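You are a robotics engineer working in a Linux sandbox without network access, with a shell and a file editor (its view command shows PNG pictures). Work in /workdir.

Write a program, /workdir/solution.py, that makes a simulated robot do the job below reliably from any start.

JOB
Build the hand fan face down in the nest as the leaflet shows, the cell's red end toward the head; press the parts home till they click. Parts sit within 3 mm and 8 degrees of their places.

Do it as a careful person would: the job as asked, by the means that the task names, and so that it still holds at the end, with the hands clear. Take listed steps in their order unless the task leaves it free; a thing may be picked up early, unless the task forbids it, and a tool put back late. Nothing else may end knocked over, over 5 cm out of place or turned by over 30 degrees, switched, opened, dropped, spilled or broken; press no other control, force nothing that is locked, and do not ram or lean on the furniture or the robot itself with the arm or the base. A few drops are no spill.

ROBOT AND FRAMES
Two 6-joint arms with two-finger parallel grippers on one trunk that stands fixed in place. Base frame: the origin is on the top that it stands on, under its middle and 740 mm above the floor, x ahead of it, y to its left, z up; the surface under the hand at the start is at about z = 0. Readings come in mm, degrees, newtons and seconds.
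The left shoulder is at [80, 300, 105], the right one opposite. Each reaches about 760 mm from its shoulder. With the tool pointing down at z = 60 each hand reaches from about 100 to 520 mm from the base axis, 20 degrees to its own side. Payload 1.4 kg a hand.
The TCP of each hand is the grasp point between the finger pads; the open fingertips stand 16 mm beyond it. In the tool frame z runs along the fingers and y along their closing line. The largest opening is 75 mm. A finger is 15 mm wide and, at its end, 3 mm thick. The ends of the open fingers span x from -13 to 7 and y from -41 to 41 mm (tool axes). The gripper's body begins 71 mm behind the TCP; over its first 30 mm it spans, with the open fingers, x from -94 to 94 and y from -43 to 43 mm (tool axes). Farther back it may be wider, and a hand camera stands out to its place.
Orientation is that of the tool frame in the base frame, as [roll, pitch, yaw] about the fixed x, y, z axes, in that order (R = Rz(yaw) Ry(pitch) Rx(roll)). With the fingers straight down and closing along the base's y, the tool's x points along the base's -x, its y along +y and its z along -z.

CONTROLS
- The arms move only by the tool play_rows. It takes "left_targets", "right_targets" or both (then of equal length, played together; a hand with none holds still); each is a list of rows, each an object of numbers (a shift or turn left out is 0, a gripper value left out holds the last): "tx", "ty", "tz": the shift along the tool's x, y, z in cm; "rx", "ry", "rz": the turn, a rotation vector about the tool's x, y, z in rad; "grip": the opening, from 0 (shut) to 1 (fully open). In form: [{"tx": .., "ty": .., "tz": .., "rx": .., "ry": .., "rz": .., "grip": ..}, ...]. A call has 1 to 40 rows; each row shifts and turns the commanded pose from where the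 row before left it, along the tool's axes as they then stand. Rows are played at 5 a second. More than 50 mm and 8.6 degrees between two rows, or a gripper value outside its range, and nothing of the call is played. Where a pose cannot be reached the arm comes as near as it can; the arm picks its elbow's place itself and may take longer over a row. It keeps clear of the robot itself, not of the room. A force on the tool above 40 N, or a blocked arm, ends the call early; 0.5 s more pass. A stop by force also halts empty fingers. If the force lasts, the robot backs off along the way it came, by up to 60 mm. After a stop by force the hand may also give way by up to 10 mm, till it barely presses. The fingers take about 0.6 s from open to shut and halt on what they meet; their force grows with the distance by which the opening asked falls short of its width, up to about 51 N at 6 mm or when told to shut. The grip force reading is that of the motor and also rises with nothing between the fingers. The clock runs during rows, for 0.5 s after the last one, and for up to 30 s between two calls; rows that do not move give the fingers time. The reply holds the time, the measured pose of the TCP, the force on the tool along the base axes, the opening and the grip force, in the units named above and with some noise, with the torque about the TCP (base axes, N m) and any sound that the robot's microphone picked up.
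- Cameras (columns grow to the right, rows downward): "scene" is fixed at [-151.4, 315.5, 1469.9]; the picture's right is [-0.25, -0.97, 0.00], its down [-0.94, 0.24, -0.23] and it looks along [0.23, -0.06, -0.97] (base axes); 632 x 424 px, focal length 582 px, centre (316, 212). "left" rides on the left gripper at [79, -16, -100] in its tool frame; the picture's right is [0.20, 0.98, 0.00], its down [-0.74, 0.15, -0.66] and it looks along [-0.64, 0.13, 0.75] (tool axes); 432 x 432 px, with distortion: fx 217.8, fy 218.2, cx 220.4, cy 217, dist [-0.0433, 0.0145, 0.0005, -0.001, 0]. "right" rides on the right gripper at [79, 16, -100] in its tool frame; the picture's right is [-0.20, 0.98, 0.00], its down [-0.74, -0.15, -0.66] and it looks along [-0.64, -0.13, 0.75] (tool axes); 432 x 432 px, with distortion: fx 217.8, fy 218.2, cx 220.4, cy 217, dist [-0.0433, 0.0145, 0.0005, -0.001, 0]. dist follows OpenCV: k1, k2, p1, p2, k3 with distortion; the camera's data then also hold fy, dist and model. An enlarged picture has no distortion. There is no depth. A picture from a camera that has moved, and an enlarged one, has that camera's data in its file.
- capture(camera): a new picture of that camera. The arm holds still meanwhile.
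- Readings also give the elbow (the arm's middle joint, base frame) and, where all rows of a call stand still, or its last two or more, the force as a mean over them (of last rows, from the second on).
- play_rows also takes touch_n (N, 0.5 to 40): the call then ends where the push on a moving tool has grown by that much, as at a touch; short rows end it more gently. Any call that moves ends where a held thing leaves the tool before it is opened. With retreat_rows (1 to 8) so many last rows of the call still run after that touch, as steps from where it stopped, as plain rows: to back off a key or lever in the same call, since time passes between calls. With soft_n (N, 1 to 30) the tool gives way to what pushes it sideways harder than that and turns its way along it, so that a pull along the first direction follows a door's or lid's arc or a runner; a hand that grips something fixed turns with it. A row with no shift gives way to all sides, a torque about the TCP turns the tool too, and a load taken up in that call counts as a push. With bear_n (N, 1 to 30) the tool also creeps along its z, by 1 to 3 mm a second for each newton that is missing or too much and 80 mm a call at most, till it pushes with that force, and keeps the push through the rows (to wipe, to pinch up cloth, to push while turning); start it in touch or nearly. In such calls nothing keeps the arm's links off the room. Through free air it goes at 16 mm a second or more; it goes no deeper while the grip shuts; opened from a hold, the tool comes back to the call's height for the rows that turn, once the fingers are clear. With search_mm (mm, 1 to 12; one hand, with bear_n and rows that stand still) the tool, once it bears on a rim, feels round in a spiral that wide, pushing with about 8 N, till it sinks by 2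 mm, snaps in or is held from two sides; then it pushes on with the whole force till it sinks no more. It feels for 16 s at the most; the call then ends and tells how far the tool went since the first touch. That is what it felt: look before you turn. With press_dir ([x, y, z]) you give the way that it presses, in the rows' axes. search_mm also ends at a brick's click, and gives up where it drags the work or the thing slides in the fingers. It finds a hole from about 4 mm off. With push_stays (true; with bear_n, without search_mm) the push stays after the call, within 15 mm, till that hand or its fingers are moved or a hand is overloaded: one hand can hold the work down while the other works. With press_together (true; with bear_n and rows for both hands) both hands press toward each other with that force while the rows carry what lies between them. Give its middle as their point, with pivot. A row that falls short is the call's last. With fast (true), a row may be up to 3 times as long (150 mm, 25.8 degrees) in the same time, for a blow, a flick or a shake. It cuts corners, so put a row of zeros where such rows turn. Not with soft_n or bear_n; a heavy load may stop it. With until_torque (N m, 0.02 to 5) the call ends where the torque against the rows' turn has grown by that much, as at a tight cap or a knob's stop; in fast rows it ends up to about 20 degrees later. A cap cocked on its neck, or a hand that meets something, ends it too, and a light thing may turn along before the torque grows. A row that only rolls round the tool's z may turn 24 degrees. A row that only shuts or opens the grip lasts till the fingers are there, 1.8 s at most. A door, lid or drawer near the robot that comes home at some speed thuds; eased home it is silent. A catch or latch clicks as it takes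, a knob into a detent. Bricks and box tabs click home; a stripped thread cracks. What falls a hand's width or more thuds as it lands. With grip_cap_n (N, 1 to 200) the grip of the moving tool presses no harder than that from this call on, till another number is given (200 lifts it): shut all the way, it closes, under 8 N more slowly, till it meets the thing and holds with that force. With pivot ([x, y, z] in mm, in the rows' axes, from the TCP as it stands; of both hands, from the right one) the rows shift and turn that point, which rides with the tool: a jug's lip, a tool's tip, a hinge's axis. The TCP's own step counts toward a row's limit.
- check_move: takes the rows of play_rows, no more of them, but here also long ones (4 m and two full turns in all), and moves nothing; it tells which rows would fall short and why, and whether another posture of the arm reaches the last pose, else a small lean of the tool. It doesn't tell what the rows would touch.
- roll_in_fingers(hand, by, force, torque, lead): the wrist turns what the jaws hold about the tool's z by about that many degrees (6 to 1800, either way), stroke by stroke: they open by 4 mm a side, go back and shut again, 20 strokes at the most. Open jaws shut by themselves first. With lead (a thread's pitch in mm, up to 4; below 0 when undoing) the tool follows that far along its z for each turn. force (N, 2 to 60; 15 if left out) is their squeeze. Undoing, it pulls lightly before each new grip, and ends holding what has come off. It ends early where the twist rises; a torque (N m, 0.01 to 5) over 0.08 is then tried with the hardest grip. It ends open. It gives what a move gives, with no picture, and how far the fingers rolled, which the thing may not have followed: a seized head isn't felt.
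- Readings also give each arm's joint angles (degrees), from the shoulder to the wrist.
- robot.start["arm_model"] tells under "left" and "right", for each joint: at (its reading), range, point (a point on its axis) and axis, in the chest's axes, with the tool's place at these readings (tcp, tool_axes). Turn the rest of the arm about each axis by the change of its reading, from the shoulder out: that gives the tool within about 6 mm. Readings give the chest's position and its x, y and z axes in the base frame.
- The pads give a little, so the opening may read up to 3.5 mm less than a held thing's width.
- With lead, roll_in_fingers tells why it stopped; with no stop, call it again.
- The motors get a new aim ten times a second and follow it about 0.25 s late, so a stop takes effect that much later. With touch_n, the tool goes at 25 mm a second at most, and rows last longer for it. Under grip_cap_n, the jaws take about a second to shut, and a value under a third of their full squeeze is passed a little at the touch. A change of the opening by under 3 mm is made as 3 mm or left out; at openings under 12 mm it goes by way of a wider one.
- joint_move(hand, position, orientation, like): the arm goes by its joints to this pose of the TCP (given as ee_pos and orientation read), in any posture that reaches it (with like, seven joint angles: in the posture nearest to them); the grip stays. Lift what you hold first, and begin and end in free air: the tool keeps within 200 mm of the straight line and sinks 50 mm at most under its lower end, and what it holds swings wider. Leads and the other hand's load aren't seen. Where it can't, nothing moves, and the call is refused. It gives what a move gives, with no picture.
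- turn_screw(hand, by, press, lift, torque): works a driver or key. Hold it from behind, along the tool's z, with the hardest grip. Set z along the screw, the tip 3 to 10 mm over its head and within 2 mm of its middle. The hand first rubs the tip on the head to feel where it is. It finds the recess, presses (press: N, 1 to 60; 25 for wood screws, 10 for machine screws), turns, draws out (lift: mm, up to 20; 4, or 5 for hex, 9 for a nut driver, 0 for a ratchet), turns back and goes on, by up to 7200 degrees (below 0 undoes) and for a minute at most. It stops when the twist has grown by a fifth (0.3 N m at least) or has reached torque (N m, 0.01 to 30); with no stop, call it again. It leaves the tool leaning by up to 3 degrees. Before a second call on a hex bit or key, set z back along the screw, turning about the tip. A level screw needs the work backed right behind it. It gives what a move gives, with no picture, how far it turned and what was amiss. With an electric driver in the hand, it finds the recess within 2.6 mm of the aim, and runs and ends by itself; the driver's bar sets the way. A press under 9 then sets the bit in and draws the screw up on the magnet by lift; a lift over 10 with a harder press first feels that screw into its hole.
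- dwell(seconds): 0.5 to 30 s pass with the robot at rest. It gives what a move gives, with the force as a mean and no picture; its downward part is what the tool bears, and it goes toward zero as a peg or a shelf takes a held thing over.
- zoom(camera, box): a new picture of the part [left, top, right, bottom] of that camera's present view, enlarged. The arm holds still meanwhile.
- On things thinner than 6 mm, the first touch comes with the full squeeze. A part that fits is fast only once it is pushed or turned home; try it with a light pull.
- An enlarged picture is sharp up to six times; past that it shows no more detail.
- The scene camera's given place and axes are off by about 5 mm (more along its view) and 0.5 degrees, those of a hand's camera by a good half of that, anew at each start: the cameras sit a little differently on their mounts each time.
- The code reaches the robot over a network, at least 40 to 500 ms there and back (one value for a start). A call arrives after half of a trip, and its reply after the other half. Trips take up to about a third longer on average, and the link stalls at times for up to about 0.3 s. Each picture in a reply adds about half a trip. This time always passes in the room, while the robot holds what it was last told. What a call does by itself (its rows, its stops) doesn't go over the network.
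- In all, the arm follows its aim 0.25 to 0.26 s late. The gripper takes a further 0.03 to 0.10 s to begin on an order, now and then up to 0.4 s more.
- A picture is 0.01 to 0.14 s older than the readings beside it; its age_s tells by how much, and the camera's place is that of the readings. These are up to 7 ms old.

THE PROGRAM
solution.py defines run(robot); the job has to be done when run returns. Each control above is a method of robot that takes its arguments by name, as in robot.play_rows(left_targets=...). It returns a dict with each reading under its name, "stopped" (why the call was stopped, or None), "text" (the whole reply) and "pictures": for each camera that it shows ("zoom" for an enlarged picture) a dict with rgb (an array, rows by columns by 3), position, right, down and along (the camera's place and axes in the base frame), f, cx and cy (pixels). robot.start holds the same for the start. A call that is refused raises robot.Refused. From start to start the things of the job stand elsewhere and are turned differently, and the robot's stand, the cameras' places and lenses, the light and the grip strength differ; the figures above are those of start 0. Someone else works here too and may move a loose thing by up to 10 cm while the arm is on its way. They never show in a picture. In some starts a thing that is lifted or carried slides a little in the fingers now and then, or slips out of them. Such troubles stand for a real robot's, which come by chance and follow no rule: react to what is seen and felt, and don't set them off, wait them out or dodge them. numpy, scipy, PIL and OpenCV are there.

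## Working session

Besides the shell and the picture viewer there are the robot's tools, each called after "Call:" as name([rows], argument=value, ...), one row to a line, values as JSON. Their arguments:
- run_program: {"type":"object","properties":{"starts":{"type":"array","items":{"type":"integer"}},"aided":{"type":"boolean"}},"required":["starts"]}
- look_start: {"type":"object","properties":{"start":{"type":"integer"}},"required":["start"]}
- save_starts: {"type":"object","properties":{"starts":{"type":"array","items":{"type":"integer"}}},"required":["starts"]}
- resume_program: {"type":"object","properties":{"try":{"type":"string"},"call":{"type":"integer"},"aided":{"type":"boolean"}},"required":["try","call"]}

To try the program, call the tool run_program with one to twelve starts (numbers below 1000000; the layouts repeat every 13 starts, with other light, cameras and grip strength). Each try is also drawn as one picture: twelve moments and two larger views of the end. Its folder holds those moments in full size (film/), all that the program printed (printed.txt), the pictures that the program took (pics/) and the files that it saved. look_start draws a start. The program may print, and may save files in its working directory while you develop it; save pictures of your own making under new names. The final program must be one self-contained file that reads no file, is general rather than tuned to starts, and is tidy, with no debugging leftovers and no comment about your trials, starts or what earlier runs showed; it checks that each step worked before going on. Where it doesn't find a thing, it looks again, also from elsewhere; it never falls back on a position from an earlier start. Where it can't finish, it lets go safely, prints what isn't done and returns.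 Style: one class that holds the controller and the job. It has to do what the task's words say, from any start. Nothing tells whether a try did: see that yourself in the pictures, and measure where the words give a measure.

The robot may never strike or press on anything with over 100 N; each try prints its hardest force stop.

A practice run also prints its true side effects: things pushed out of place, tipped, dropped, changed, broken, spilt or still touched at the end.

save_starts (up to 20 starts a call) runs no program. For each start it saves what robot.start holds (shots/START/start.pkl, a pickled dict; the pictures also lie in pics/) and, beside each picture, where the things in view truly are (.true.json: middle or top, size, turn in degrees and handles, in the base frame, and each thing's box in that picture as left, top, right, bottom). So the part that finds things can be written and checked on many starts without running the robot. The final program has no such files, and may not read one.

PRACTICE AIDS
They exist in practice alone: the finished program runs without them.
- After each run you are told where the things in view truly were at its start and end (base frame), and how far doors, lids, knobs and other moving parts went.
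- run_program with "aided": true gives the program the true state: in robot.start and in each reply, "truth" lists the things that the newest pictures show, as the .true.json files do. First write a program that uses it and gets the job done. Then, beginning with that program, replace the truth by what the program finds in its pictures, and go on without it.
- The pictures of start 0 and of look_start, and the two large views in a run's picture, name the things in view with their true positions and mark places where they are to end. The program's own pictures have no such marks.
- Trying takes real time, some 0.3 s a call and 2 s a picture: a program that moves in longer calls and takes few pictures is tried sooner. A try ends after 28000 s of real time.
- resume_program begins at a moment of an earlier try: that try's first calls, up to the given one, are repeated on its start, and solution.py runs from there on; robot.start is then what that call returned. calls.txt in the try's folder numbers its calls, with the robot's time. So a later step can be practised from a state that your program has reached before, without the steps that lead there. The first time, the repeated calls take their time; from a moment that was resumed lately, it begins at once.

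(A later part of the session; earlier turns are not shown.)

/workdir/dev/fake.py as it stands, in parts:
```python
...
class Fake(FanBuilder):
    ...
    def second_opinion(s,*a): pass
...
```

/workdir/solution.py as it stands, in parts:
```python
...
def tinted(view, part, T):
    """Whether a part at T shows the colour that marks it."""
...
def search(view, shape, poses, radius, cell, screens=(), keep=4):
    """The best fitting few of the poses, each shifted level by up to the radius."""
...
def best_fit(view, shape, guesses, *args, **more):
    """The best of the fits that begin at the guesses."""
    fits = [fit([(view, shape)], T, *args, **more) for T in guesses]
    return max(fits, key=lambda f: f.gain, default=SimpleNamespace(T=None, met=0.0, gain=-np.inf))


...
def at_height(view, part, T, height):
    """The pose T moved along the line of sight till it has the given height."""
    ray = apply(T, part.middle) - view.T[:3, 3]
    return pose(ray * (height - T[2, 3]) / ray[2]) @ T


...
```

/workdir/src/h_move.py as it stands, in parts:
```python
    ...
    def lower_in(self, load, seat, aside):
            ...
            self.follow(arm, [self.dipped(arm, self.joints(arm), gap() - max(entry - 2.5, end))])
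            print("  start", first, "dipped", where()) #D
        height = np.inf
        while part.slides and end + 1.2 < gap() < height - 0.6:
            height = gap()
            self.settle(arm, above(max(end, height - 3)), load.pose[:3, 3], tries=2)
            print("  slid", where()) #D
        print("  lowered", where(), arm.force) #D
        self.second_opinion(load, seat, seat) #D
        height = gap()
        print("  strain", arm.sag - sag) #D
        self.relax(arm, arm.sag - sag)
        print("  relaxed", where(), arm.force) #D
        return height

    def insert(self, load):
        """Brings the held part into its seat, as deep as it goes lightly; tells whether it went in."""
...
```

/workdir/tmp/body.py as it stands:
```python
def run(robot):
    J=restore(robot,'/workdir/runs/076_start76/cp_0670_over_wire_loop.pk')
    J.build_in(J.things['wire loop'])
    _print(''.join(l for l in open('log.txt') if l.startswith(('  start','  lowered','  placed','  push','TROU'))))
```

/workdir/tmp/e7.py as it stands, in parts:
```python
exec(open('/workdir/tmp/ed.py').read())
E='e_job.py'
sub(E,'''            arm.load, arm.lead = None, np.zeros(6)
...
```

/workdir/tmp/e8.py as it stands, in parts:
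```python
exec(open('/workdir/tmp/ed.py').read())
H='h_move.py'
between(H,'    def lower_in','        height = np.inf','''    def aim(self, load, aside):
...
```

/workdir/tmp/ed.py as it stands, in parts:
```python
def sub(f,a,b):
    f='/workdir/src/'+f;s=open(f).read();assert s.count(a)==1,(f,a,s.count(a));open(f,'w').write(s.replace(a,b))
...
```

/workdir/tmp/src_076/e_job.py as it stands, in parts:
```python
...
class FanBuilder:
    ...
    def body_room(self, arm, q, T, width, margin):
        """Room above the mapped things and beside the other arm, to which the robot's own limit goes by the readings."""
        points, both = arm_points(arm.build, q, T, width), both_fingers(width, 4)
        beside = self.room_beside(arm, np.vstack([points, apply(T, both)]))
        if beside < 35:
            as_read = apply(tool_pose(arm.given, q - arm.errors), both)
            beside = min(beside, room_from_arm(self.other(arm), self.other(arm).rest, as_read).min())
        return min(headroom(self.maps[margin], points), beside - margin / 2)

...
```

```bash
cd /workdir; cat src/f_find.py src/g_plan.py
```

```text
    # ------------------------------------------------------------ finding the parts

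    def blobs(self, view):
        """Patches on the mat that nothing known accounts for, the largest first."""
        uv = np.stack(np.meshgrid(*map(np.arange, view.size)), -1)
        floor, bare = ground(view, uv), green(view)
        scale = view.f / max(np.linalg.norm(floor[len(uv) // 2, len(uv) // 2] - view.T[:3, 3]), 1)
        brush = round_kernel(int(np.clip(2.5 * scale, 2, 8)))
        hidden = screened(view)
        hidden[[0, -1]] = hidden[:, [0, -1]] = 1
        known = self.no_mat[cells(floor)] | (np.linalg.norm(floor - view.T[:3, 3], axis=-1) > 700)
        for shape, T in [(self.mast, np.eye(4)), *self.standing()]:
            known |= silhouette(view, shape, T)
        dark = view.smooth.max(2) < 110
        for arm in self.arms:
            known |= dark & (np.abs(floor[..., :2] - arm.base) < (42, 106)).all(-1)
        hidden, known = cv2.dilate(hidden, round_kernel(3)), cv2.dilate(known, brush)
        odd = cv2.morphologyEx(np.uint8(~bare) & ~(hidden | known), cv2.MORPH_OPEN, np.ones((2, 2)))
        count, labels, stats, _ = cv2.connectedComponentsWithStats(cv2.morphologyEx(odd, cv2.MORPH_CLOSE, brush))
        found = []
        for k in 1 + np.flatnonzero(stats[1:, 4] > 20):
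            mask = np.uint8(labels == k)
            centre, size = cv2.minEnclosingCircle(cv2.findNonZero(mask))
            point = ground(view, centre, 8)
            scale = pixels_per_mm(view, point)
            border = cv2.dilate(mask, round_kernel(2)) > mask
            sized = 6 < size / scale < 130 and stats[k, 4] / scale ** 2 > 60
            if sized and known[border].mean() < 0.45 and bare[border].mean() > 0.3:
                found.append(SimpleNamespace(mask=mask > 0, centre=centre, point=point, radius=size / scale,
                                             cut=hidden[border].mean() > 0.03))
        return sorted(found, key=lambda blob: -blob.radius)

    def locate(self, view, part, poses, radius, sigma=(5, 5, 1.5, 1, 1, 6), screens=(), tries=4):
        """The best fit of a part near one of the poses."""
        cell = max(0.7, part.radius / 35, 1.3 * part.shape.gleam)
        guesses = [T for T in search(view, part.shape, poses, radius, cell, screens, 4 * tries) if tinted(view, part, T)]
        return best_fit(view, part.shape, guesses[:tries], sigma, 1.2 * cell, screens, count=600)

    def lying_at(self, part, point, rest, height):
        """Poses of a part at rest with its middle over the point, turned every way."""
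        middle = apply(rest, part.middle)
        period = part.period if upright(rest) else 360
        step = 15 if period == 15 else int(np.clip(150 / part.radius, 4, 10))
        over = pose([*-middle[:2], 0]) @ rest
        return [pose([*point[:2], height]) @ spin("z", a) @ over for a in range(0, period, step)]

    def identify(self, view, blob):
        """Notes which thing the blob is and where that lies; tells whether it is a thing of the job."""
        bare, options = green(view), []
        for part in self.things.values():
            if part.name in self.built or not 0.6 < part.radius / blob.radius < 2:
                continue
            for rest in part.rests:
                point = ground(view, blob.centre, apply(rest, part.middle)[2])
                poses = self.lying_at(part, point, rest, 0)
                seen = self.locate(view, part, poses, 5 + 0.3 * part.radius, screens=self.fixed())
                if seen.met < 0.42 or abs(seen.T[2, 3] - rest[2, 3]) > 9:
                    continue
                covered = silhouette(view, part.shape, seen.T)
                hull = cv2.fillConvexPoly(covered * 0, cv2.convexHull(cv2.findNonZero(covered)), 1)
                explained = cv2.dilate(hull, round_kernel(5))[blob.mask].mean()
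                filled = 1 - bare[covered > 0].mean()
                print("   ", part.name, "%.2f %.2f %.2f z%.1f" % (seen.met, explained, filled, seen.T[2, 3] - rest[2, 3])) #D
                if explained > 0.7 and filled > 0.3:
                    options.append((seen.met + explained + filled / 2, part, at_height(view, part, seen.T, rest[2, 3])))
        if not options:
            return False
        score, part, T = max(options, key=lambda o: o[0])
        if part.name not in self.places or score > part.score - 0.15:
            self.places[part.name], part.score = T, score
            print("found", part.name, T[:3, 3], round(heading(T)), round(score, 2)) #D
        return True

    def fixed(self):
        return [(self.assembly, self.nest)]

    def scan(self, arm, tried):
        """Takes a wide look and a close one at everything new in it. What stays unclear is noted as a doubt."""
        view = self.look(arm)
        self.note_mat(view, 650)
        self.remap()
        self.keep(view, "wide") #D
        for blob in self.blobs(view):
            if blob.cut or sum(np.linalg.norm(blob.point - point) < 12 for point in tried) > 2:
                self.doubts.append((blob.point, blob.radius))
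                continue
            near = self.look(arm, blob.point, 1.25 * blob.radius + 15)
            self.keep(near, "blob") #D
            print("  blob", blob.point, round(blob.radius, 1)) #D
            tried.append(blob.point)
            close = [other for other in self.blobs(near) if np.linalg.norm(other.point - blob.point) < blob.radius]
            if close and not self.identify(near, close[0]):
                self.doubts.append((blob.point, blob.radius))
        if "pallet" in self.places:
            self.scan_pallet(arm, view)
        self.remap()
        for part in self.missing():
            if part.fell is not None and unscreened(view, part.near + grid([-30, 30], [-30, 30], [-15])).all():
                self.scan_heap(arm, part)

    def scan_pallet(self, arm, view):
        for point in apply(self.places["pallet"], grid(PEDESTALS, [0], [14])):
            missing = [part for part in self.missing() if part.name in ("cooler tile", "driver board", "wire loop")]
            if not missing or any(np.linalg.norm(T[:3, 3] - point) < 10 for T in self.places.values()):
                continue
            self.doubts.append((point, 20))
            if unscreened(view, point + grid([-20, 20], [-20, 20], [0])).all():
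                near = self.look(arm, point, 30)
                self.keep(near, "pedestal") #D
                fits = [(self.locate(near, part, self.lying_at(part, point, np.eye(4), 14), 8), part)
                        for part in missing]
                seen, part = max(fits, key=lambda f: f[0].met)
                print("  pedestal", [(f[1].name, round(float(f[0].met), 2)) for f in fits]) #D
                if seen.met > 0.46:
                    self.places[part.name], part.score = at_height(near, part, seen.T, 14), 2

    def scan_heap(self, arm, part):
        """Seeks a fallen part below where it fell: it may lie askew and on top of other things."""
        under = self.maps[0][cells(part.near + grid(range(-30, 31, 6), range(-30, 31, 6), [0]))]
        levels = np.unique(np.round(np.percentile(under[under < 80], (10, 50, 90)) / 8)) * 8
        view = self.look(arm, [*part.near[:2], levels.mean() + part.middle[2]], part.radius + 45)
        self.keep(view, "heap " + part.name, near=part.near) #D
        nest_pose, _ = self.seat_in(view, part, np.eye(4), ())
        view = ignoring(view, [(self.assembly, nest_pose), *self.standing(without=("nest",))])
        lean, fell = min(20, 500 / part.radius), heading(part.fell)
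        tilts = [spin("z", a) @ spin("x", lean) @ spin("z", -a) for a in range(0, 360, 60)]
        poses = [pose(apply(T, part.middle)) @ tilt @ pose(-apply(T, part.middle)) @ T
                 for rest in part.rests for level in levels for T in self.lying_at(part, part.near, rest, level)
                 if part.radius < 30 or abs(wrap(heading(T) - fell, part.period)) < 25 for tilt in [np.eye(4), *tilts]]
        seen = self.locate(view, part, poses, 40, (5, 5, 5, 8, 8, 6), tries=12)
        print("  heap", len(poses), seen.met, seen.T is not None and seen.T[:3].round(2).tolist()) #D
        if seen.met > 0.42:
            T = landed(view, part, seen.T, self.maps[0])
            print("  landed", T[:3, 3]) #D
            if abs(T[2, 3] - seen.T[2, 3]) < 7:
                self.places[part.name], part.score = T, 1.5
                self.remap()

    def missing(self):
        return [part for part in self.parts if part.name not in self.places and part.name not in self.built]

    def explained(self, point):
        """Whether a part is known to lie at the point."""
        boxes = [(self.things[name], apply(inv(T), point)) for name, T in self.places.items()
                 if name != "pallet" or point[2] < 13]
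        return any((np.abs(X - part.middle) < np.ptp(part.shape.V, axis=0) / 2 + 12).all() for part, X in boxes)

    def look_down_on(self, point, radius, before):
        """Brings a hand to where its camera sees the point steeply, and not from where it was seen before."""
        options = []
        for arm in self.arms:
            ring = point + min(radius + 10, 70) * np.array([(1, 0, 0), (0, 1, 0), (-1, 0, 0), (0, -1, 0)])
            for q in self.views_of(arm, ring, -0.15, 500):
                ray = (tool_pose(arm.build, q) @ arm.mount)[:3, 3] - point
                novelty = min([np.linalg.norm(ray + point - eye) for eye in before], default=150)
                merit = unit(ray)[2] - np.linalg.norm(ray) / 1500 + min(novelty, 150) / 500 - 0.1 * arm.parked
                options.append((merit, arm, tool_pose(arm.build, q)))
        for _, arm, T in sorted(options, key=lambda o: -o[0])[:3]:
            if self.reach(arm, T):
                self.grip(arm, 0)
                return arm
        return None

    def clear_up(self, wanted, tried):
        """Takes a better look at each doubtful place, twice at most, till the wanted parts are found."""
        visits = []
        while self.doubts and len(visits) < 16 and any(part.name not in self.places for part in wanted):
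            point, radius = self.doubts.pop(0)
            before = [eye for place, eye in visits if np.linalg.norm(place - point) < 45]
            if len(before) < 2 and not self.explained(point):
                print("doubt", point, radius) #D
                arm = self.look_down_on(point, radius, before)
                if arm:
                    visits.append((point, (self.hand(arm) @ arm.mount)[:3, 3]))
                    self.scan(arm, tried)
        self.doubts = []

    def survey(self):
        """Sweeps the hands' cameras over the bench till all parts are found."""
        tried = []
        for arm in self.arms:
            bearings = np.arange(-60, 101, 26) * arm.outward
            posts = [self.post(arm, b, 170, 150) for b in bearings]
            for T in posts + [self.post(arm, b, 250, 220, 24) for b in bearings[::-1]]:
                if self.missing() and self.airy(arm, joint_angles(arm.build, T), 12) and self.reach(arm, T):
                    self.grip(arm, 0)
                    self.scan(arm, tried)
            self.doubts.sort(key=lambda doubt: np.linalg.norm(doubt[0] - self.nest[:3, 3]))
            self.clear_up(self.missing(), tried)

    def forget(self, part, point, fell=None):
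        """Notes that a part has to be sought again, beginning at the point; it may have fallen from a pose."""
        part.near, part.fell, part.let_in = point, part.fell if fell is None else fell, None
        gone = [part.name]
        if point[2] > 10 and "pallet" in self.places and part.name in self.places:
            gone += [name for name, T in self.places.items() if name == "pallet" or abs(T[2, 3] - 14) < 0.1]
        self.places = {name: T for name, T in self.places.items() if name not in gone}

    def seek(self, part):
        """Looks for a part round where it last was, then all over the bench."""
        if part.near is not None:
            around = np.array([(0, 0), (80, 0), (0, 80), (-80, 0), (0, -80)])
            self.doubts = [(np.append(part.near[:2] + step, 8), 50) for step in around]
            self.clear_up([part], [])
        if part.name not in self.places and part.searches < 2:
            part.searches += 1
            self.survey()
        if part.name not in self.places:
            raise RuntimeError("the %s is not to be seen" % part.name)

    # ------------------------------------------------------------ choosing hand and grasp

    def comfort(self, arm, T, opening, slack=0):
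        """How much room the arm has at a pose: 0 where it cannot be taken, 1 where there is plenty.

        The slack (mm) is taken off the margins that are kept from the robot's own limits."""
        q = joint_angles(arm.build, T)
        over = self.eased(arm, raised(T, 45))
        joints = min(room_in_joints(arm, q), room_in_joints(arm, over))
        if joints < 2.5:
            return 0
        near = min(room_from_self(arm, q, opening), room_from_self(arm, over, opening)) + slack
        if near < 4:
            return 0
        body = next((share for margin, share in ((21, 1), (12, 0.8), (6, 0.4))
                     if self.body_room(arm, q, T, opening, margin) + slack > 6), 0)
        tips = body and next((share for margin, share in ((6, 1), (3, 0.9), (1, 0.5))
                              if self.finger_room(T, opening, margin) > 1), 0)
        failures = sum(np.abs(offset(T, F) * [1, 1, 1, 40, 40, 40]).max() < 10 for F in self.failed)
        return 0.5 ** failures * body * tips * min(1, near / 15) * min(1, 0.6 + joints / 25) * (1 - abs(q[5]) / 900)

    def best_turn(self, arm, part, T, grasp, opening):
        """The most comfortable of the poses that look the same as T, for this grasp."""
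        turns = part.turns if upright(T) else [np.eye(4)]
        return max(((self.comfort(arm, T @ S @ grasp.pose, opening), T @ S) for S in turns), key=lambda o: o[0])

    def seat_of(self, part):
        return self.built[part.host] @ pose(part.seat)

    def puts(self, part):
        """Hands and grasps that can bring the part to its seat, with their comfort and the seat's turn."""
        self.remap(without=(part.name, "nest"))
        options = [(arm, grasp, *self.best_turn(arm, part, self.nest @ self.seat_of(part), grasp, grasp.width + 5))
                   for arm in self.arms for grasp in part.grasps]
        self.remap(without=(part.name,))
        return [(arm, grasp, ease * (1 - grasp.lean / 60), seat) for arm, grasp, ease, seat in options if ease]

    def direct(self, part, T, puts):
        """The best way from the pose T straight into the seat."""
        options = [SimpleNamespace(ease=ease * pick, part=part, arm=arm, grasp=grasp, start=start,
                                   seat=inv(self.nest) @ seat)
                   for arm, grasp, ease, seat in puts if upright(T)
                   for pick, start in [self.best_turn(arm, part, T, grasp, grasp.opening)] if pick]
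        return max(options, key=lambda o: o.ease, default=None)

    def free_spots(self, part, origin):
        """Bare places on the mat for a part, the handiest first."""
        bare = ndimage.binary_closing(self.mat, iterations=8) & (self.maps[0][::MAT_CELL, ::MAT_CELL] < 0)
        room = ndimage.distance_transform_edt(bare)[::5, ::5] * MAT_CELL - part.radius
        points = mat_points()[::5, ::5]
        merit = np.minimum(room, 40) * 6 - np.abs(np.linalg.norm(points[..., :2] - self.arms[0].base, axis=-1) - 260)
        merit -= 0.3 * sum(np.linalg.norm(points - T[:3, 3], axis=-1) for T in (origin, self.nest))
        return points[room > 12][np.argsort(-merit[room > 12])]

    def carries(self, part, T):
        """Sets of grasps that move a part lying at T, each with the poses in which it is then let go and rests."""
        standing = part.rests[0]
        if upright(T) or len(part.rests) == 1:
            straight_down = [grasp for grasp in (*part.grasps, *part.handles) if not grasp.lean]
            leaned = [leaning(grasp, lean) for grasp in straight_down for lean in (0, 15, -15, 28, -28, 36)]
            ways = [(leaned, standing, standing)]
        else:
            ways = [(part.raisers, spin("x", 26), standing), (part.shifters, part.rests[1], part.rests[1])]
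        return ways + [([narrowed(grasp) for grasp in grasps], held, rest) for grasps, held, rest in ways]

    def picks(self, part, T, grasps):
        """The ways to take the part at T with one of the grasps, the best first."""
        ways = [SimpleNamespace(ease=ease * (1 - grasp.lean / 90), part=part, arm=arm, grasp=grasp, start=start,
                                seat=None)
                for arm in self.arms for grasp in grasps
                for ease, start in [self.best_turn(arm, part, T, grasp, grasp.opening)] if ease]
        return sorted(ways, key=lambda way: -way.ease)

    def relay(self, part, T, puts):
        """The best way to a spot on the mat from which the part gets on: upright, or in reach of a good grasp."""
        for grasps, held, rest in self.carries(part, T):
            for way in self.picks(part, T, grasps)[:6]:
                if self.choose_spot(part, way, held, rest, puts):
                    return way
        return None

    def choose_spot(self, part, way, held, rest, puts):
        """Adds to a way the pose in which the part is let go and the one in which it comes to rest."""
        options = []
        tips = apply(held @ way.grasp.pose, both_fingers(way.grasp.opening))
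        lift = max(-apply(held, part.shape.V)[:, 2].min(), 0.6 - tips[:, 2].min())
        for spot in self.free_spots(part, way.start):
            if len(options) > 25:
                break
            for a in range(0, 360, 30):
                place = pose(spot) @ spin("z", a) @ pose([*-apply(rest, part.middle)[:2], 0])
                low = raised(place @ held, lift)
                ease = self.comfort(way.arm, low @ way.grasp.pose, way.grasp.opening)
                if ease > 0.5 and upright(rest):
                    onward = self.direct(part, place @ rest, puts)
                    options += [(ease * onward.ease, low, place @ rest)] if onward else []
                elif ease > 0.5:
                    onward = max(self.comfort(self.arms[0], place @ rest @ grasp.pose, grasp.opening)
                                 for grasp in part.raisers)
                    options += [(ease * onward, low, place @ rest)] if onward else []
        if options:
            _, way.low, way.rest = max(options, key=lambda o: o[0])
        return bool(options)

    def fallen_in(self, part, T, puts):
        """The way for a part that already lies about in its seat, if it does."""
        for arm, grasp, ease, seat in sorted(puts, key=lambda put: -put[2]):
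            for S in part.turns:
                miss = offset(seat, T @ S)
                if np.linalg.norm(miss[:2]) < 4 and miss[2] < 8 and abs(np.degrees(miss[5])) < 9:
                    del self.places[part.name]
                    return SimpleNamespace(ease=1, part=part, arm=arm, grasp=grasp, start=None,
                                           seat=inv(self.nest) @ seat)
        return None

    def plan(self, part):
        """The best next way for a loose part, if a grasp reaches it."""
        puts, T = self.puts(part), self.places[part.name]
        way = self.fallen_in(part, T, puts) or self.direct(part, T, puts)
        if way is None or way.ease < 0.12:
            way = self.relay(part, T, puts) or way
        self.remap()
        return way

    def pointings(self, arm, point, leans, asides):
        """Poses that set a shut hand's lowest corner on a point, each with that corner."""
        tips = grid([0, -6.3, 6.5], [0], [TIP])
        for lean, aside, roll in grid(leans, asides, range(-90, 91, 30)):
            T = self.post(arm, self.bearing(arm, point), 0, 0, lean) @ spin("x", aside) @ spin("z", roll)
            corner = tips[np.argmin(np.round(tips @ T[2, :3] / 2))]
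            T[:3, 3] += point - apply(T, corner)
            yield T, corner

    def ways_off(self, part, T):
        """Shifts along the mat that bring a part within reach of a grasp, the best first."""
        V, gains = apply(T, part.shape.V), []
        for shift in [rot("z", a) @ [length, 0, 0] for a in range(0, 360, 20) for length in (40, 75)]:
            if max(self.maps[0][cells(V + share * shift)].max() for share in np.arange(0.15, 1.21, 0.15)) < 1:
                ways = self.picks(part, pose(shift) @ T, self.carries(part, T)[-1][0])
                gains += [(way.ease / (shift @ shift), shift) for way in ways[:1]]
        return [shift for _, shift in sorted(gains, key=lambda gain: -gain[0])]

    def plan_nudge(self, part):
        """A push that brings a part within reach of a grasp: hand, first pose, corner and shift.

        The fingertips start low and well behind the part or, where there is no room for that, closer and higher."""
        T, shut, angles = self.places[part.name], both_fingers(0), range(-60, 61, 15)
        V, middle, maps = apply(T, part.shape.V), apply(T, part.middle), self.maps
        self.remap(without=(part.name,))
        shifts, best = self.ways_off(part, T)[:12], [0]
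        for gap, height, margin in ((12, 2, 3), (5, middle[2], 1), (1, 1.4 * middle[2], 0)):
            for shift in shifts:
                point = np.append((middle + unit(shift) * (((V - middle) @ unit(shift)).min() - gap))[:2], height)
                options = [(-P[2, 2] * min(self.comfort(arm, pose(share * shift) @ P, 0, 2) for share in (0, 0.5, 1)),
                            arm, P, corner, 1.2 * shift)
                           for arm in self.arms for P, corner in self.pointings(arm, point, angles, angles)
                           if headroom(maps[margin], apply(P, shut)) > 0 and self.comfort(arm, P, 0, 2)]
                best = max([best, *options], key=lambda option: option[0])
                if best[0] > 0.25:
                    break
            if best[0] > 0.25:
                break
        self.remap()
        if not best[0]:
            raise RuntimeError("no grasp reaches the " + part.name)
        return best[1:]
```

```bash
cd /workdir; sed -n 1,30p src/a_geo.py; sed -n 95,224p src/c_models.py; cat dev/full.py; cat dev/devlib.py
```

```text
"""Builds the hand fan in its nest, part by part as the leaflet shows.

Lengths are in mm and angles in degrees. Every part has an edge model in its own frame (origin under its
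middle, +y toward the fan's head). Laying these models on the camera pictures gives the parts' poses, the
errors of the arms' readings and the pose of whatever is in the fingers.
"""
from types import SimpleNamespace

import cv2
import numpy as np
from scipy import ndimage
from scipy.optimize import least_squares
from scipy.spatial import cKDTree
from scipy.spatial.transform import Rotation

# ---------------------------------------------------------------- poses


def pose(p=(0, 0, 0), R=None):
    T = np.eye(4)
    T[:3, 3] = p
    if R is not None:
        T[:3, :3] = R
    return T


def rot(axes, degrees):
    return Rotation.from_euler(axes, degrees, degrees=True).as_matrix()


    drum = lathe([(28.05, 0), (29.5, 0), (29.5, 31), (28.1, 31), (27.4, 30.15), (27.4, 24.3), (24.35, 24.3),
                  (24.35, 22.4), (28.05, 22.4)])
    steps = [box(-x, x, -124.5, -27.8, *z) for x, z in ((16.9, (0, 8)), (15.37, (8, 9.7)), (13.45, (9.7, 11.65)))]
    return solid([drum, *steps, box(-10.45, 10.45, -130.5, -124.5, 0, 11.65),
                  *mirrored(box(29.5, 30.65, -1.8, 1.8, -14.2, 13.15))])


def grille():
    return solid([tube(24.87, 27, 1.4, 4.2), turned([(7, 3.7), (7, 12), (6.05, 13)])])


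def trim_ring():
    return solid([lathe([(24.33, 0.2), (26, 0.2), (26, 3.6), (29.5, 3.6), (29.5, 9.75), (28.4, 11), (26.3, 11),
                         (24.33, 8.3)])])


TIP = 16.0
DOWN = pose(R=np.diag([-1.0, 1.0, -1.0]))
# Cross-sections of a finger: distance from its tip, back edge (tool x), inner and outer face (from the opening).
FINGER = np.array([(0, -6.3, 0, 2.5), (1, -7.2, 0, 3.05), (27, -28, 0.3, 7.6), (50, -49, 3, 17), (76, -94, 3, 27)])


def fingers(width, margin=0.0, sections=FINGER):
    m, w = margin, width / 2
    V, F = loft([[(x - m, w + a - m, z), (6.5 + m, w + a - m, z), (6.5 + m, w + b + m, z), (x - m, w + b + m, z)]
                 for d, x, a, b in sections for z in [TIP - d + m * (d == 0)]])
    return [(V, F), (V * [1, -1, 1], F[:, ::-1])]


def gripper(width, margin):
    return solid(fingers(width, margin) + [box(-94, 12, -70, 70, -95, -56), box(-80, 5, -45, 45, -200, -95)])


# ---------------------------------------------------------------- the parts, in the leaflet's order


def holds(tip, width, headings=(0,), leans=(0,), slack=9, squeeze=200, rest=np.eye(4)):
    """Grasps with the middle of the fingertips at a point of the part as it rests; at heading 0 they close along y."""
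    return [SimpleNamespace(pose=inv(rest) @ pose(tip) @ spin("z", a) @ DOWN @ spin("y", lean) @ pose([0, 0, -TIP]),
                            width=width, opening=min(width + slack, 74), lean=abs(lean), squeeze=squeeze)
            for a in headings for lean in leans]


def leaning(grasp, lean):
    """The grasp with the hand leaning further about its closing line, and a little higher for it."""
    T = pose([0, 0, 3.5 * abs(np.sin(np.radians(lean)))]) @ grasp.pose @ pose([0, 0, TIP]) @ spin("y", lean)
    return SimpleNamespace(**{**vars(grasp), "pose": T @ pose([0, 0, -TIP]), "lean": abs(lean)})


def narrowed(grasp):
    """The grasp for a tight spot."""
    return SimpleNamespace(**{**vars(grasp), "opening": grasp.width + 4})


def new_part(name, shape, period=360, catch=0, **more):
    """A thing that looks the same after each period of turn about its z.

    host, seat: the nest or the earlier part that takes it, and its place there. twist: how far it may sit turned.
    entries: heights above the seat at which it meets its guides, each with the shift toward the head that clears it.
    slot: middle and width of the mouth of a slot across the seat, which shows best where the seat is.
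    slides: whether it may be worked on down along the guides where it stops on them.
    catch: height at which it waits to be clicked home. overhangs: whether that push is beyond the saddle.
    waits, play: its pose over the seat when let go, and how much that varies. slop: how far aside a push still helps.
    short: height at which the fingers have to let go. release: height under which they may.
    grasps: holds to fit it with. handles: more holds to move it with. presses: where fingertips push it home.
    pushes: how often that is tried before it is taken out and set in anew.
    rests: how it can lie. raisers, shifters: holds to stand it up from its side, and to move it as it lies.
    tint: a colour test and points that pass it. near, fell: where it was lost, and the pose that it fell from.
    let_in: the way by which it came into its seat."""
    low, high = shape.V.min(0), shape.V.max(0)
    usual = dict(catch=catch, release=max(catch, 1.5) + 1, short=0, overhangs=False, twist=7, handles=[], pushes=3,
                 waits=np.eye(4), play=(0.4, 0.4, 3, 2, 2, 2), slop=2.5, rests=[np.eye(4)], tint=None, near=None,
                 slot=None, slides=True, fell=None, let_in=None)
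    return SimpleNamespace(name=name, shape=shape, period=period, turns=[spin("z", a) for a in range(0, 360, period)],
                           middle=(low + high) / 2, radius=np.linalg.norm(shape.V - (low + high) / 2, axis=1).max(),
                           **{**usual, **more})


def new_parts():
    along, across, any_way = (0, 180), (90, 270), range(0, 360, 30)
    square, round_ = 90, 15
    side, slants = pose([0, 0, 7.6]) @ spin("x", 90), (0, 15, -15, 28, -28, 35, -35)
    return [
        new_part("front housing", housing(), host="nest", seat=(0, 0, 8.8), entries={7.7: 0}, twist=1.2,
                 grasps=holds((0, 0, 12), 59, (60, 75, 90, 105, 120, 240, 255, 270, 285, 300), (0, 15, -15), 14),
                 handles=holds((0, 0, 5), 59, (0, 30, 150, 180, 210, 330), slack=14),
                 presses=[holds((0, 0, 26), 55.5, (70, 90, 110, 250, 270, 290))]),
        new_part("cooler tile", tile(), square, host="front housing", seat=(0, 0, 6.25), entries={5.7: 0}, short=4.2,
                 release=7.3, tint=(pale, *grid([-3, 3], [-3, 3], [3.85])),
                 grasps=holds((0, 0, 1.3), 20), presses=[holds((0, 0, 4), 0)]),
        new_part("heat sink", heat_sink(), square, host="front housing", seat=(0, 0, 10.25), entries={2: 0}, catch=0.7,
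                 grasps=holds((0, 0, 3.5), 20), presses=[holds((0, 0, 9), 15, (0, 30, 60))]),
        new_part("motor", motor(), round_, host="heat sink", seat=(0, 0, 3), entries={6: 0}, catch=2,
                 grasps=holds((0, 0, 7.5), 15), presses=[holds((0, 0, 13), 6)], rests=[np.eye(4), side],
                 raisers=holds((0, -6, 5.6), 15, [90], [-31], rest=side)
                 + holds((0, -6, 5.6), 15, [270], [31], rest=side),
                 shifters=[hold for y in (-6, -10, -3) for hold in holds((0, y, 5.6), 15, across, slants, rest=side)]
                 + holds((0, -10.5, 4.5), 21, along, slants, squeeze=20, rest=side)),
        new_part("rotor", rotor(), 72, host="motor", seat=(0, 0, 14), entries={6.3: 0}, catch=2,
                 grasps=holds((0, 0, 13.3), 18, (0, 18, 36, 54)), presses=[holds((0, 0, 16.6), 0, (0, 36))]),
        new_part("frame", frame(), host="nest", seat=(0, 0, 23), entries={10: 0, 4.5: 0}, catch=1,
                 grasps=holds((0, -55, 6), 34, across, (0, 15, -15)),
                 handles=holds((0, -85, 6), 34, across) + holds((0, -30, 6), 34, across),
                 presses=[holds((0, 0, 17), 47, (60, 90, 120, 240, 270, 300))]),
        new_part("driver board", board(), host="frame", seat=(0, -40.8, 8.6), entries={6.5: 0, 3: -0.8}, catch=1.1,
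                 release=2.2,
                 tint=(red, *grid([-10.3], [-2, 0, 2], [4.45])), presses=[holds((0, 0, 9.2), 0, any_way)],
                 grasps=holds((0, 0, 5.3), 11.6, across, slack=7) + holds((0, 0, 4), 11.6, along, slack=7)),
        new_part("cell", cell(), host="frame", seat=(0, -86.7, 2), entries={13: 0.6, 10.3: -0.5}, catch=5,
                 tint=(red, *grid([-4, 0, 4], [26.5], [18])),
                 grasps=holds((0, 0, 7), 18, across), presses=[holds((0, 0, 18.4), 0, any_way)],
                 handles=holds((0, -22, 4), 18, across) + holds((0, 21, 4), 18, across) + holds((0, 0, 5), 65, along)),
        new_part("cell clamp", clamp(), 180, host="frame", seat=(0, -85.3, 9.84), entries={3: 0.9}, catch=1,
                 grasps=holds((0, 0, 5), 25, [90]), handles=holds((0, 0, 6), 14.2),
                 presses=[holds((0, 0, 11.4), 0, any_way)]),
        new_part("wire loop", wire_loop(), host="frame", seat=(0, -141.2, 8.5), slot=((0, 15.15, 4.3), 2.9),
                 entries={3.3: -0.5}, slides=False, release=5.5, catch=2.2, pushes=2, overhangs=True, slop=1.4,
                 waits=pose([0, 0.3, 1.2]) @ spin("x", 4.5), play=(1, 1.5, 0.3, 1.5, 0.5, 2),
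                 grasps=holds((0, -1, -0.5), 28.6, across, (0, 15, -15)) + holds((0, -1, 0.3), 28.6, across),
                 presses=[holds((0, 10.5, 4.3), 22.5, across)]),
        new_part("back shell", shell(), host="frame", seat=(0, 0, 13), entries={14.5: 0, 5: 0}, catch=2.4,
                 rests=[pose([0, 0, 14.7]) @ spin("x", 6.3)],
                 grasps=holds((0, -66, 2), 33.8, [90], (0, -15), squeeze=12)
                 + holds((0, -48, 2), 33.8, [270], (0, 15, -15), squeeze=12),
                 handles=holds((0, -85, 2), 33.8, across, squeeze=12),
                 presses=[holds((0, 0, 31), 55.5, any_way), holds((0, -85, 11.65), 15, any_way)]),
        new_part("grille", grille(), round_, host="back shell", seat=(0, 0, 24.3), entries={7: 0},
                 grasps=holds((0, 0, 6.5), 14), presses=[holds((0, 0, 13), 0)]),
        new_part("trim ring", trim_ring(), round_, host="back shell", seat=(0, 0, 27.4), entries={4: 0}, catch=1.5,
                 grasps=holds((0, 0, 5), 59, slack=14, squeeze=20), presses=[holds((0, 0, 11), 52)])]
def run(robot):
    J=FanBuilder(Counted(robot))
    try: J.run()
    except SystemExit: _print('LIMIT')
    except Exception:
        import traceback;print(traceback.format_exc());_print('CRASH')
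    _print(len(J.built)-1,'built')


import json, os, pickle, time, re, sys
np.set_printoptions(precision=2,suppress=True,linewidth=170)
NAMES={'front housing':'front housing','ceramic cooler tile':'cooler tile','round grille':'grille','copper heat sink':'heat sink','small motor':'motor','small rotor':'rotor','bare frame':'frame','driver board':'driver board','banded cell':'cell','cell clamp':'cell clamp','wire loop':'wire loop','open back shell':'back shell','trim ring':'trim ring','parts pallet':'pallet'}
def save(name,view,**extra):
    os.makedirs('my',exist_ok=True)
    cv2.imwrite(f'my/{name}.png',view.rgb[...,::-1])
    json.dump(dict(f=view.f,cx=view.c[0]+.5,cy=view.c[1]+.5,cam=view.T)|extra,open(f'my/{name}.json','w'),default=lambda x:x.tolist())
def start_no(): return int(re.search(r'start(\d+)',os.getcwd()).group(1))
def truth():
    j=json.load(open(f'/workdir/shots/{start_no()%13}/pics/000_scene.true.json'));return {NAMES.get(t['name'],t['name']):t for t in j['things']}
_print=print
def print(*a,show=False):
    with open('log.txt','a') as f: _print(*[round(x,2) if isinstance(x,float) else x for x in a],file=f)
    if show: _print(*a)
class Counted:
    pics,most=0,90
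    def __init__(s,r,n=0): s.r,s.n,s.start,s.Refused=r,n,r.start,r.Refused
    def __getattr__(s,k):
        f=getattr(s.r,k)
        def g(**kw):
            s.n+=1;s.pics+=k=='zoom'
            if s.pics>s.most: print('Stopped: DEV LIMIT');raise SystemExit
            return f(**kw)
        return g
def keep(self,view,name,**extra):
    if view.screens: extra|=dict(hand=view.screens[0][1],w=min(self.arms,key=lambda a:np.linalg.norm(self.hand(a)[:3,3]-view.T[:3,3])).width)
    save('%04d_%s'%(self.robot.n,name.replace(' ','_')),view,**extra)
def heard(self,reply,only=False):
    if only and 'heard' not in reply['text']: return
    odd=[l for l in reply['text'].split('\n') if l and not re.match(r'(time|left_|right_|chest|stops so far|\w+ joints allow)',l)]
    if odd or reply['stopped']: print('  #%d'%self.robot.n,reply['stopped'] or '',' | '.join(odd)[:260])
def checkpoint(self,name,way=None):
    if name.startswith(('built','surveyed','ready')): self.robot.pics=0
    d={k:v for k,v in self.__dict__.items() if k not in('robot','maps','no_mat','mast','parts','things','assembly')}
    d['way']=way;d['notes']={n:{k:v for k,v in vars(p).items() if k in('score','near','fell')} for n,p in self.things.items()}
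    d['arms']=[SimpleNamespace(**vars(A)|dict(load=A.load and SimpleNamespace(**vars(A.load)|dict(part=SimpleNamespace(name=A.load.part.name),arm=None)))) for A in self.arms];d['nest_sights']=[]
    pickle.dump((self.robot.n,d,self.robot.start),open('cp_%04d_%s.pk'%(self.robot.n,name.replace(' ','_')),'wb'));print('== checkpoint',self.robot.n,name,'t %.0f cpu %.0f'%(time.time()-T0,time.process_time()))
def drawn(self,view,items,name):
    im=cv2.resize(view.rgb[...,::-1],None,fx=1.5,fy=1.5,interpolation=cv2.INTER_CUBIC)
    for k,(sh,T) in enumerate(items):
        e,s=visible(view,sh,T,[i for i in items if i[0] is not sh],[1500,400][k>0])
        for p in (project(view,apply(T,on_edges(sh,e,s)[0]))+.5)*1.5-.5: cv2.circle(im,tuple(np.int32(p*16)),12,[(0,255,255),(0,0,255)][k>0],-1,cv2.LINE_AA,4)
    os.makedirs('ov',exist_ok=True);cv2.imwrite('ov/%04d_%s.jpg'%(self.robot.n,name.replace(' ','_')),im)
FanBuilder.drawn=drawn
T0=time.time()
FanBuilder.keep,FanBuilder.heard,FanBuilder.checkpoint=keep,heard,checkpoint
def restore(robot,path):
    n,d,start=pickle.load(open(path,'rb'));R=Counted(robot,n);R.start=start;J=FanBuilder(R);J.__dict__.update(d)
    for n,p in J.things.items(): vars(p).update(J.notes[n])
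    for A in J.arms:
        A.rest=joint_angles(A.given,J.post(A,75*A.outward,200,130));A.bulk=None;A.sag=getattr(A,'sag',np.zeros(6))
        if A.load: A.load.part=J.things[A.load.part.name];A.load.arm=A;A.load.unseen=0
    J.assembly=joined([(nest() if k=='nest' else J.things[k].shape,T) for k,T in J.built.items()]);J.remap();return J
def second_opinion(self,load,seat,nest):
    arm,part=load.arm,load.part
    view=self.look_at_load(load,20);P=self.hand(arm)@load.pose
    self.keep(view,'lowered '+part.name,seat=seat,nest=nest,part=P)
    nest2,seat2=self.seat_in(view,part,load.seat,[(part.shape,P)])
    f=fit([(view,part.shape)],P,spread_of((.3,.2,.5,.5,1,1),self.hand(arm)),.6,[(self.assembly,nest2)],bloom=.1)
    self.drawn(view,[(self.assembly,nest2),(part.shape,f.T)],'lowered '+part.name)
    H=inv(pose(R=self.hand(arm)[:3,:3]@DOWN[:3,:3]))[:3,:3]
    print('  visual gap',H@(f.T[:3,3]-seat2[:3,3]),'encoder',H@(P[:3,3]-seat[:3,3]),'yaw %.1f'%heading(inv(seat2)@f.T),f.met)
FanBuilder.second_opinion=second_opinion
```

```bash
cd /workdir; python3 - <<'E'
import sys; sys.path.insert(0,'tmp')
from ed import *
sub('e_job.py','"""Room above the mapped things and beside the other arm, to which the robot\'s own limit goes by the readings."""','"""Room above the mapped things and beside the other arm; the robot\'s own limit goes by the readings."""')
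sub('f_find.py','''        guesses = [T for T in search(view, part.shape, poses, radius, cell, screens, 4 * tries) if tinted(view, part, T)]
        return best_fit(view, part.shape, guesses[:tries], sigma, 1.2 * cell, screens, count=600)
''','''        guesses = search(view, part.shape, poses, radius, cell, screens, 4 * tries)
        guesses = [T for T in guesses if tinted(view, part, T)][:tries]
        return best_fit(view, part.shape, guesses, sigma, 1.2 * cell, screens, count=600)
''')
sub('f_find.py','''                    options.append((seen.met + explained + filled / 2, part, at_height(view, part, seen.T, rest[2, 3])))
''','''                    T = at_height(view, part, seen.T, rest[2, 3])
                    options.append((seen.met + explained + filled / 2, part, T))
''')
sub('h_move.py','''        self.second_opinion(load, seat, seat) #D
''','')
E
./mk && awk 'length>120' solution.py; grep -c "^class " solution.py; wc -l solution.py; ./mk dev/full.py; python3 dev/fake.py runs/076_start76/cp_*surveyed.pk 2>&1 | tail -15
```

```text
built
1
2111 solution.py
built
076_start76 0 cpu 20 housing:Dl | tile:Dl | sink:Dl | motor:Rl Rl Dl | rotor:Dl | frame:Dl | board:Dl | cell:Dl | clamp:Rr Dl detour12:4/2s | loop:Dl(0.19) detour12:5/6s HOLD q[ 45.  56.  50.  46. -49.  12.] room23 lean54 ease0.99 | shell:Dl | grille:Dl | ring:Dl
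```

```bash
cd /workdir; cat dev/res.sh; dev/res.sh runs/076_start76/cp_0670_over_wire_loop.pk 4
```

```text
#!/bin/sh
# res.sh checkpoint.pk nparts [python line] : resume body building the next nparts
cat > /workdir/tmp/body.py <<Y
def run(robot):
    J=restore(robot,'$(realpath $1)')
    $3
    for part in [p for p in J.parts if p.name not in J.built][:$2]:
        J.build_in(part)
Y
/workdir/mk tmp/body.py
built
```

Call:
resume_program(try="076_start76", call=670)

```text
start 76: the program ran to its end; ended at 1107 s after 252 calls; force stops 0; side effects: none; picture: runs/088_start76/film.png
truly, at the start (base frame, mm): front housing middle [439.0, 216.0, 13.0], turned -7.0 degrees; round grille middle [135.0, 9.0, 6.0], turned -172.0 degrees; copper heat sink middle [246.0, 263.0, 5.0], turned -56.0 degrees; small motor middle [120.0, 234.0, 8.0], turned -175.0 degrees; small rotor middle [280.0, 344.0, 8.0], turned 137.0 degrees; bare frame middle [382.0, 417.0, 9.0], turned 7.0 degrees; driver board middle [187.0, 377.0, 19.0], turned -88.0 degrees; banded cell middle [332.0, 264.0, 9.0], turned 24.0 degrees; cell clamp middle [211.0, -151.0, 6.0], turned -110.0 degrees; wire loop middle [188.0, 327.0, 16.0], turned -88.0 degrees; open back shell middle [389.0, 43.0, 17.0], turned -13.0 degrees; trim ring middle [139.0, 114.0, 5.0], turned -117.0 degrees; carton of trim rings middle [599.0, -345.0, 55.0], turned -88.0 degrees; hand fan leaflet middle [604.0, 189.0, 133.0], turned -87.0 degrees; carton of rotors middle [593.0, -155.0, 85.0], turned -89.0 degrees; parts pallet middle [187.0, 377.0, 8.0], turned -88.0 degrees
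truly, at the end (base frame, mm): front housing middle [333.0, 175.0, 23.0], turned -90.0 degrees; round grille middle [333.0, 175.0, 67.0], turned -132.0 degrees; copper heat sink middle [333.0, 175.0, 24.0], turned -1.0 degrees; small motor middle [333.0, 175.0, 34.0], turned -17.0 degrees; small rotor middle [333.0, 175.0, 46.0], turned 132.0 degrees; bare frame middle [281.0, 175.0, 32.0], turned -90.0 degrees; driver board middle [291.0, 175.0, 37.0], turned -91.0 degrees; banded cell middle [246.0, 175.0, 34.0], turned -91.0 degrees; cell clamp middle [248.0, 175.0, 39.0], turned -90.0 degrees; wire loop middle [193.0, 175.0, 34.0], turned -91.0 degrees; open back shell middle [283.0, 175.0, 45.0], turned -90.0 degrees; trim ring middle [333.0, 175.0, 70.0], turned -43.0 degrees; hand fan leaflet middle [604.0, 189.0, 133.0], turned -87.0 degrees; parts pallet middle [187.0, 377.0, 8.0], turned -88.0 degrees; carton of rotors middle [593.0, -155.0, 85.0], turned -89.0 degrees; carton of back shells middle [599.0, 505.0, 70.0], turned -91.0 degrees
```

```bash
cd /workdir; ./mk dev/full.py; rm -rf tmp/src_089; cp -r src tmp/src_089
```

```text
built
```

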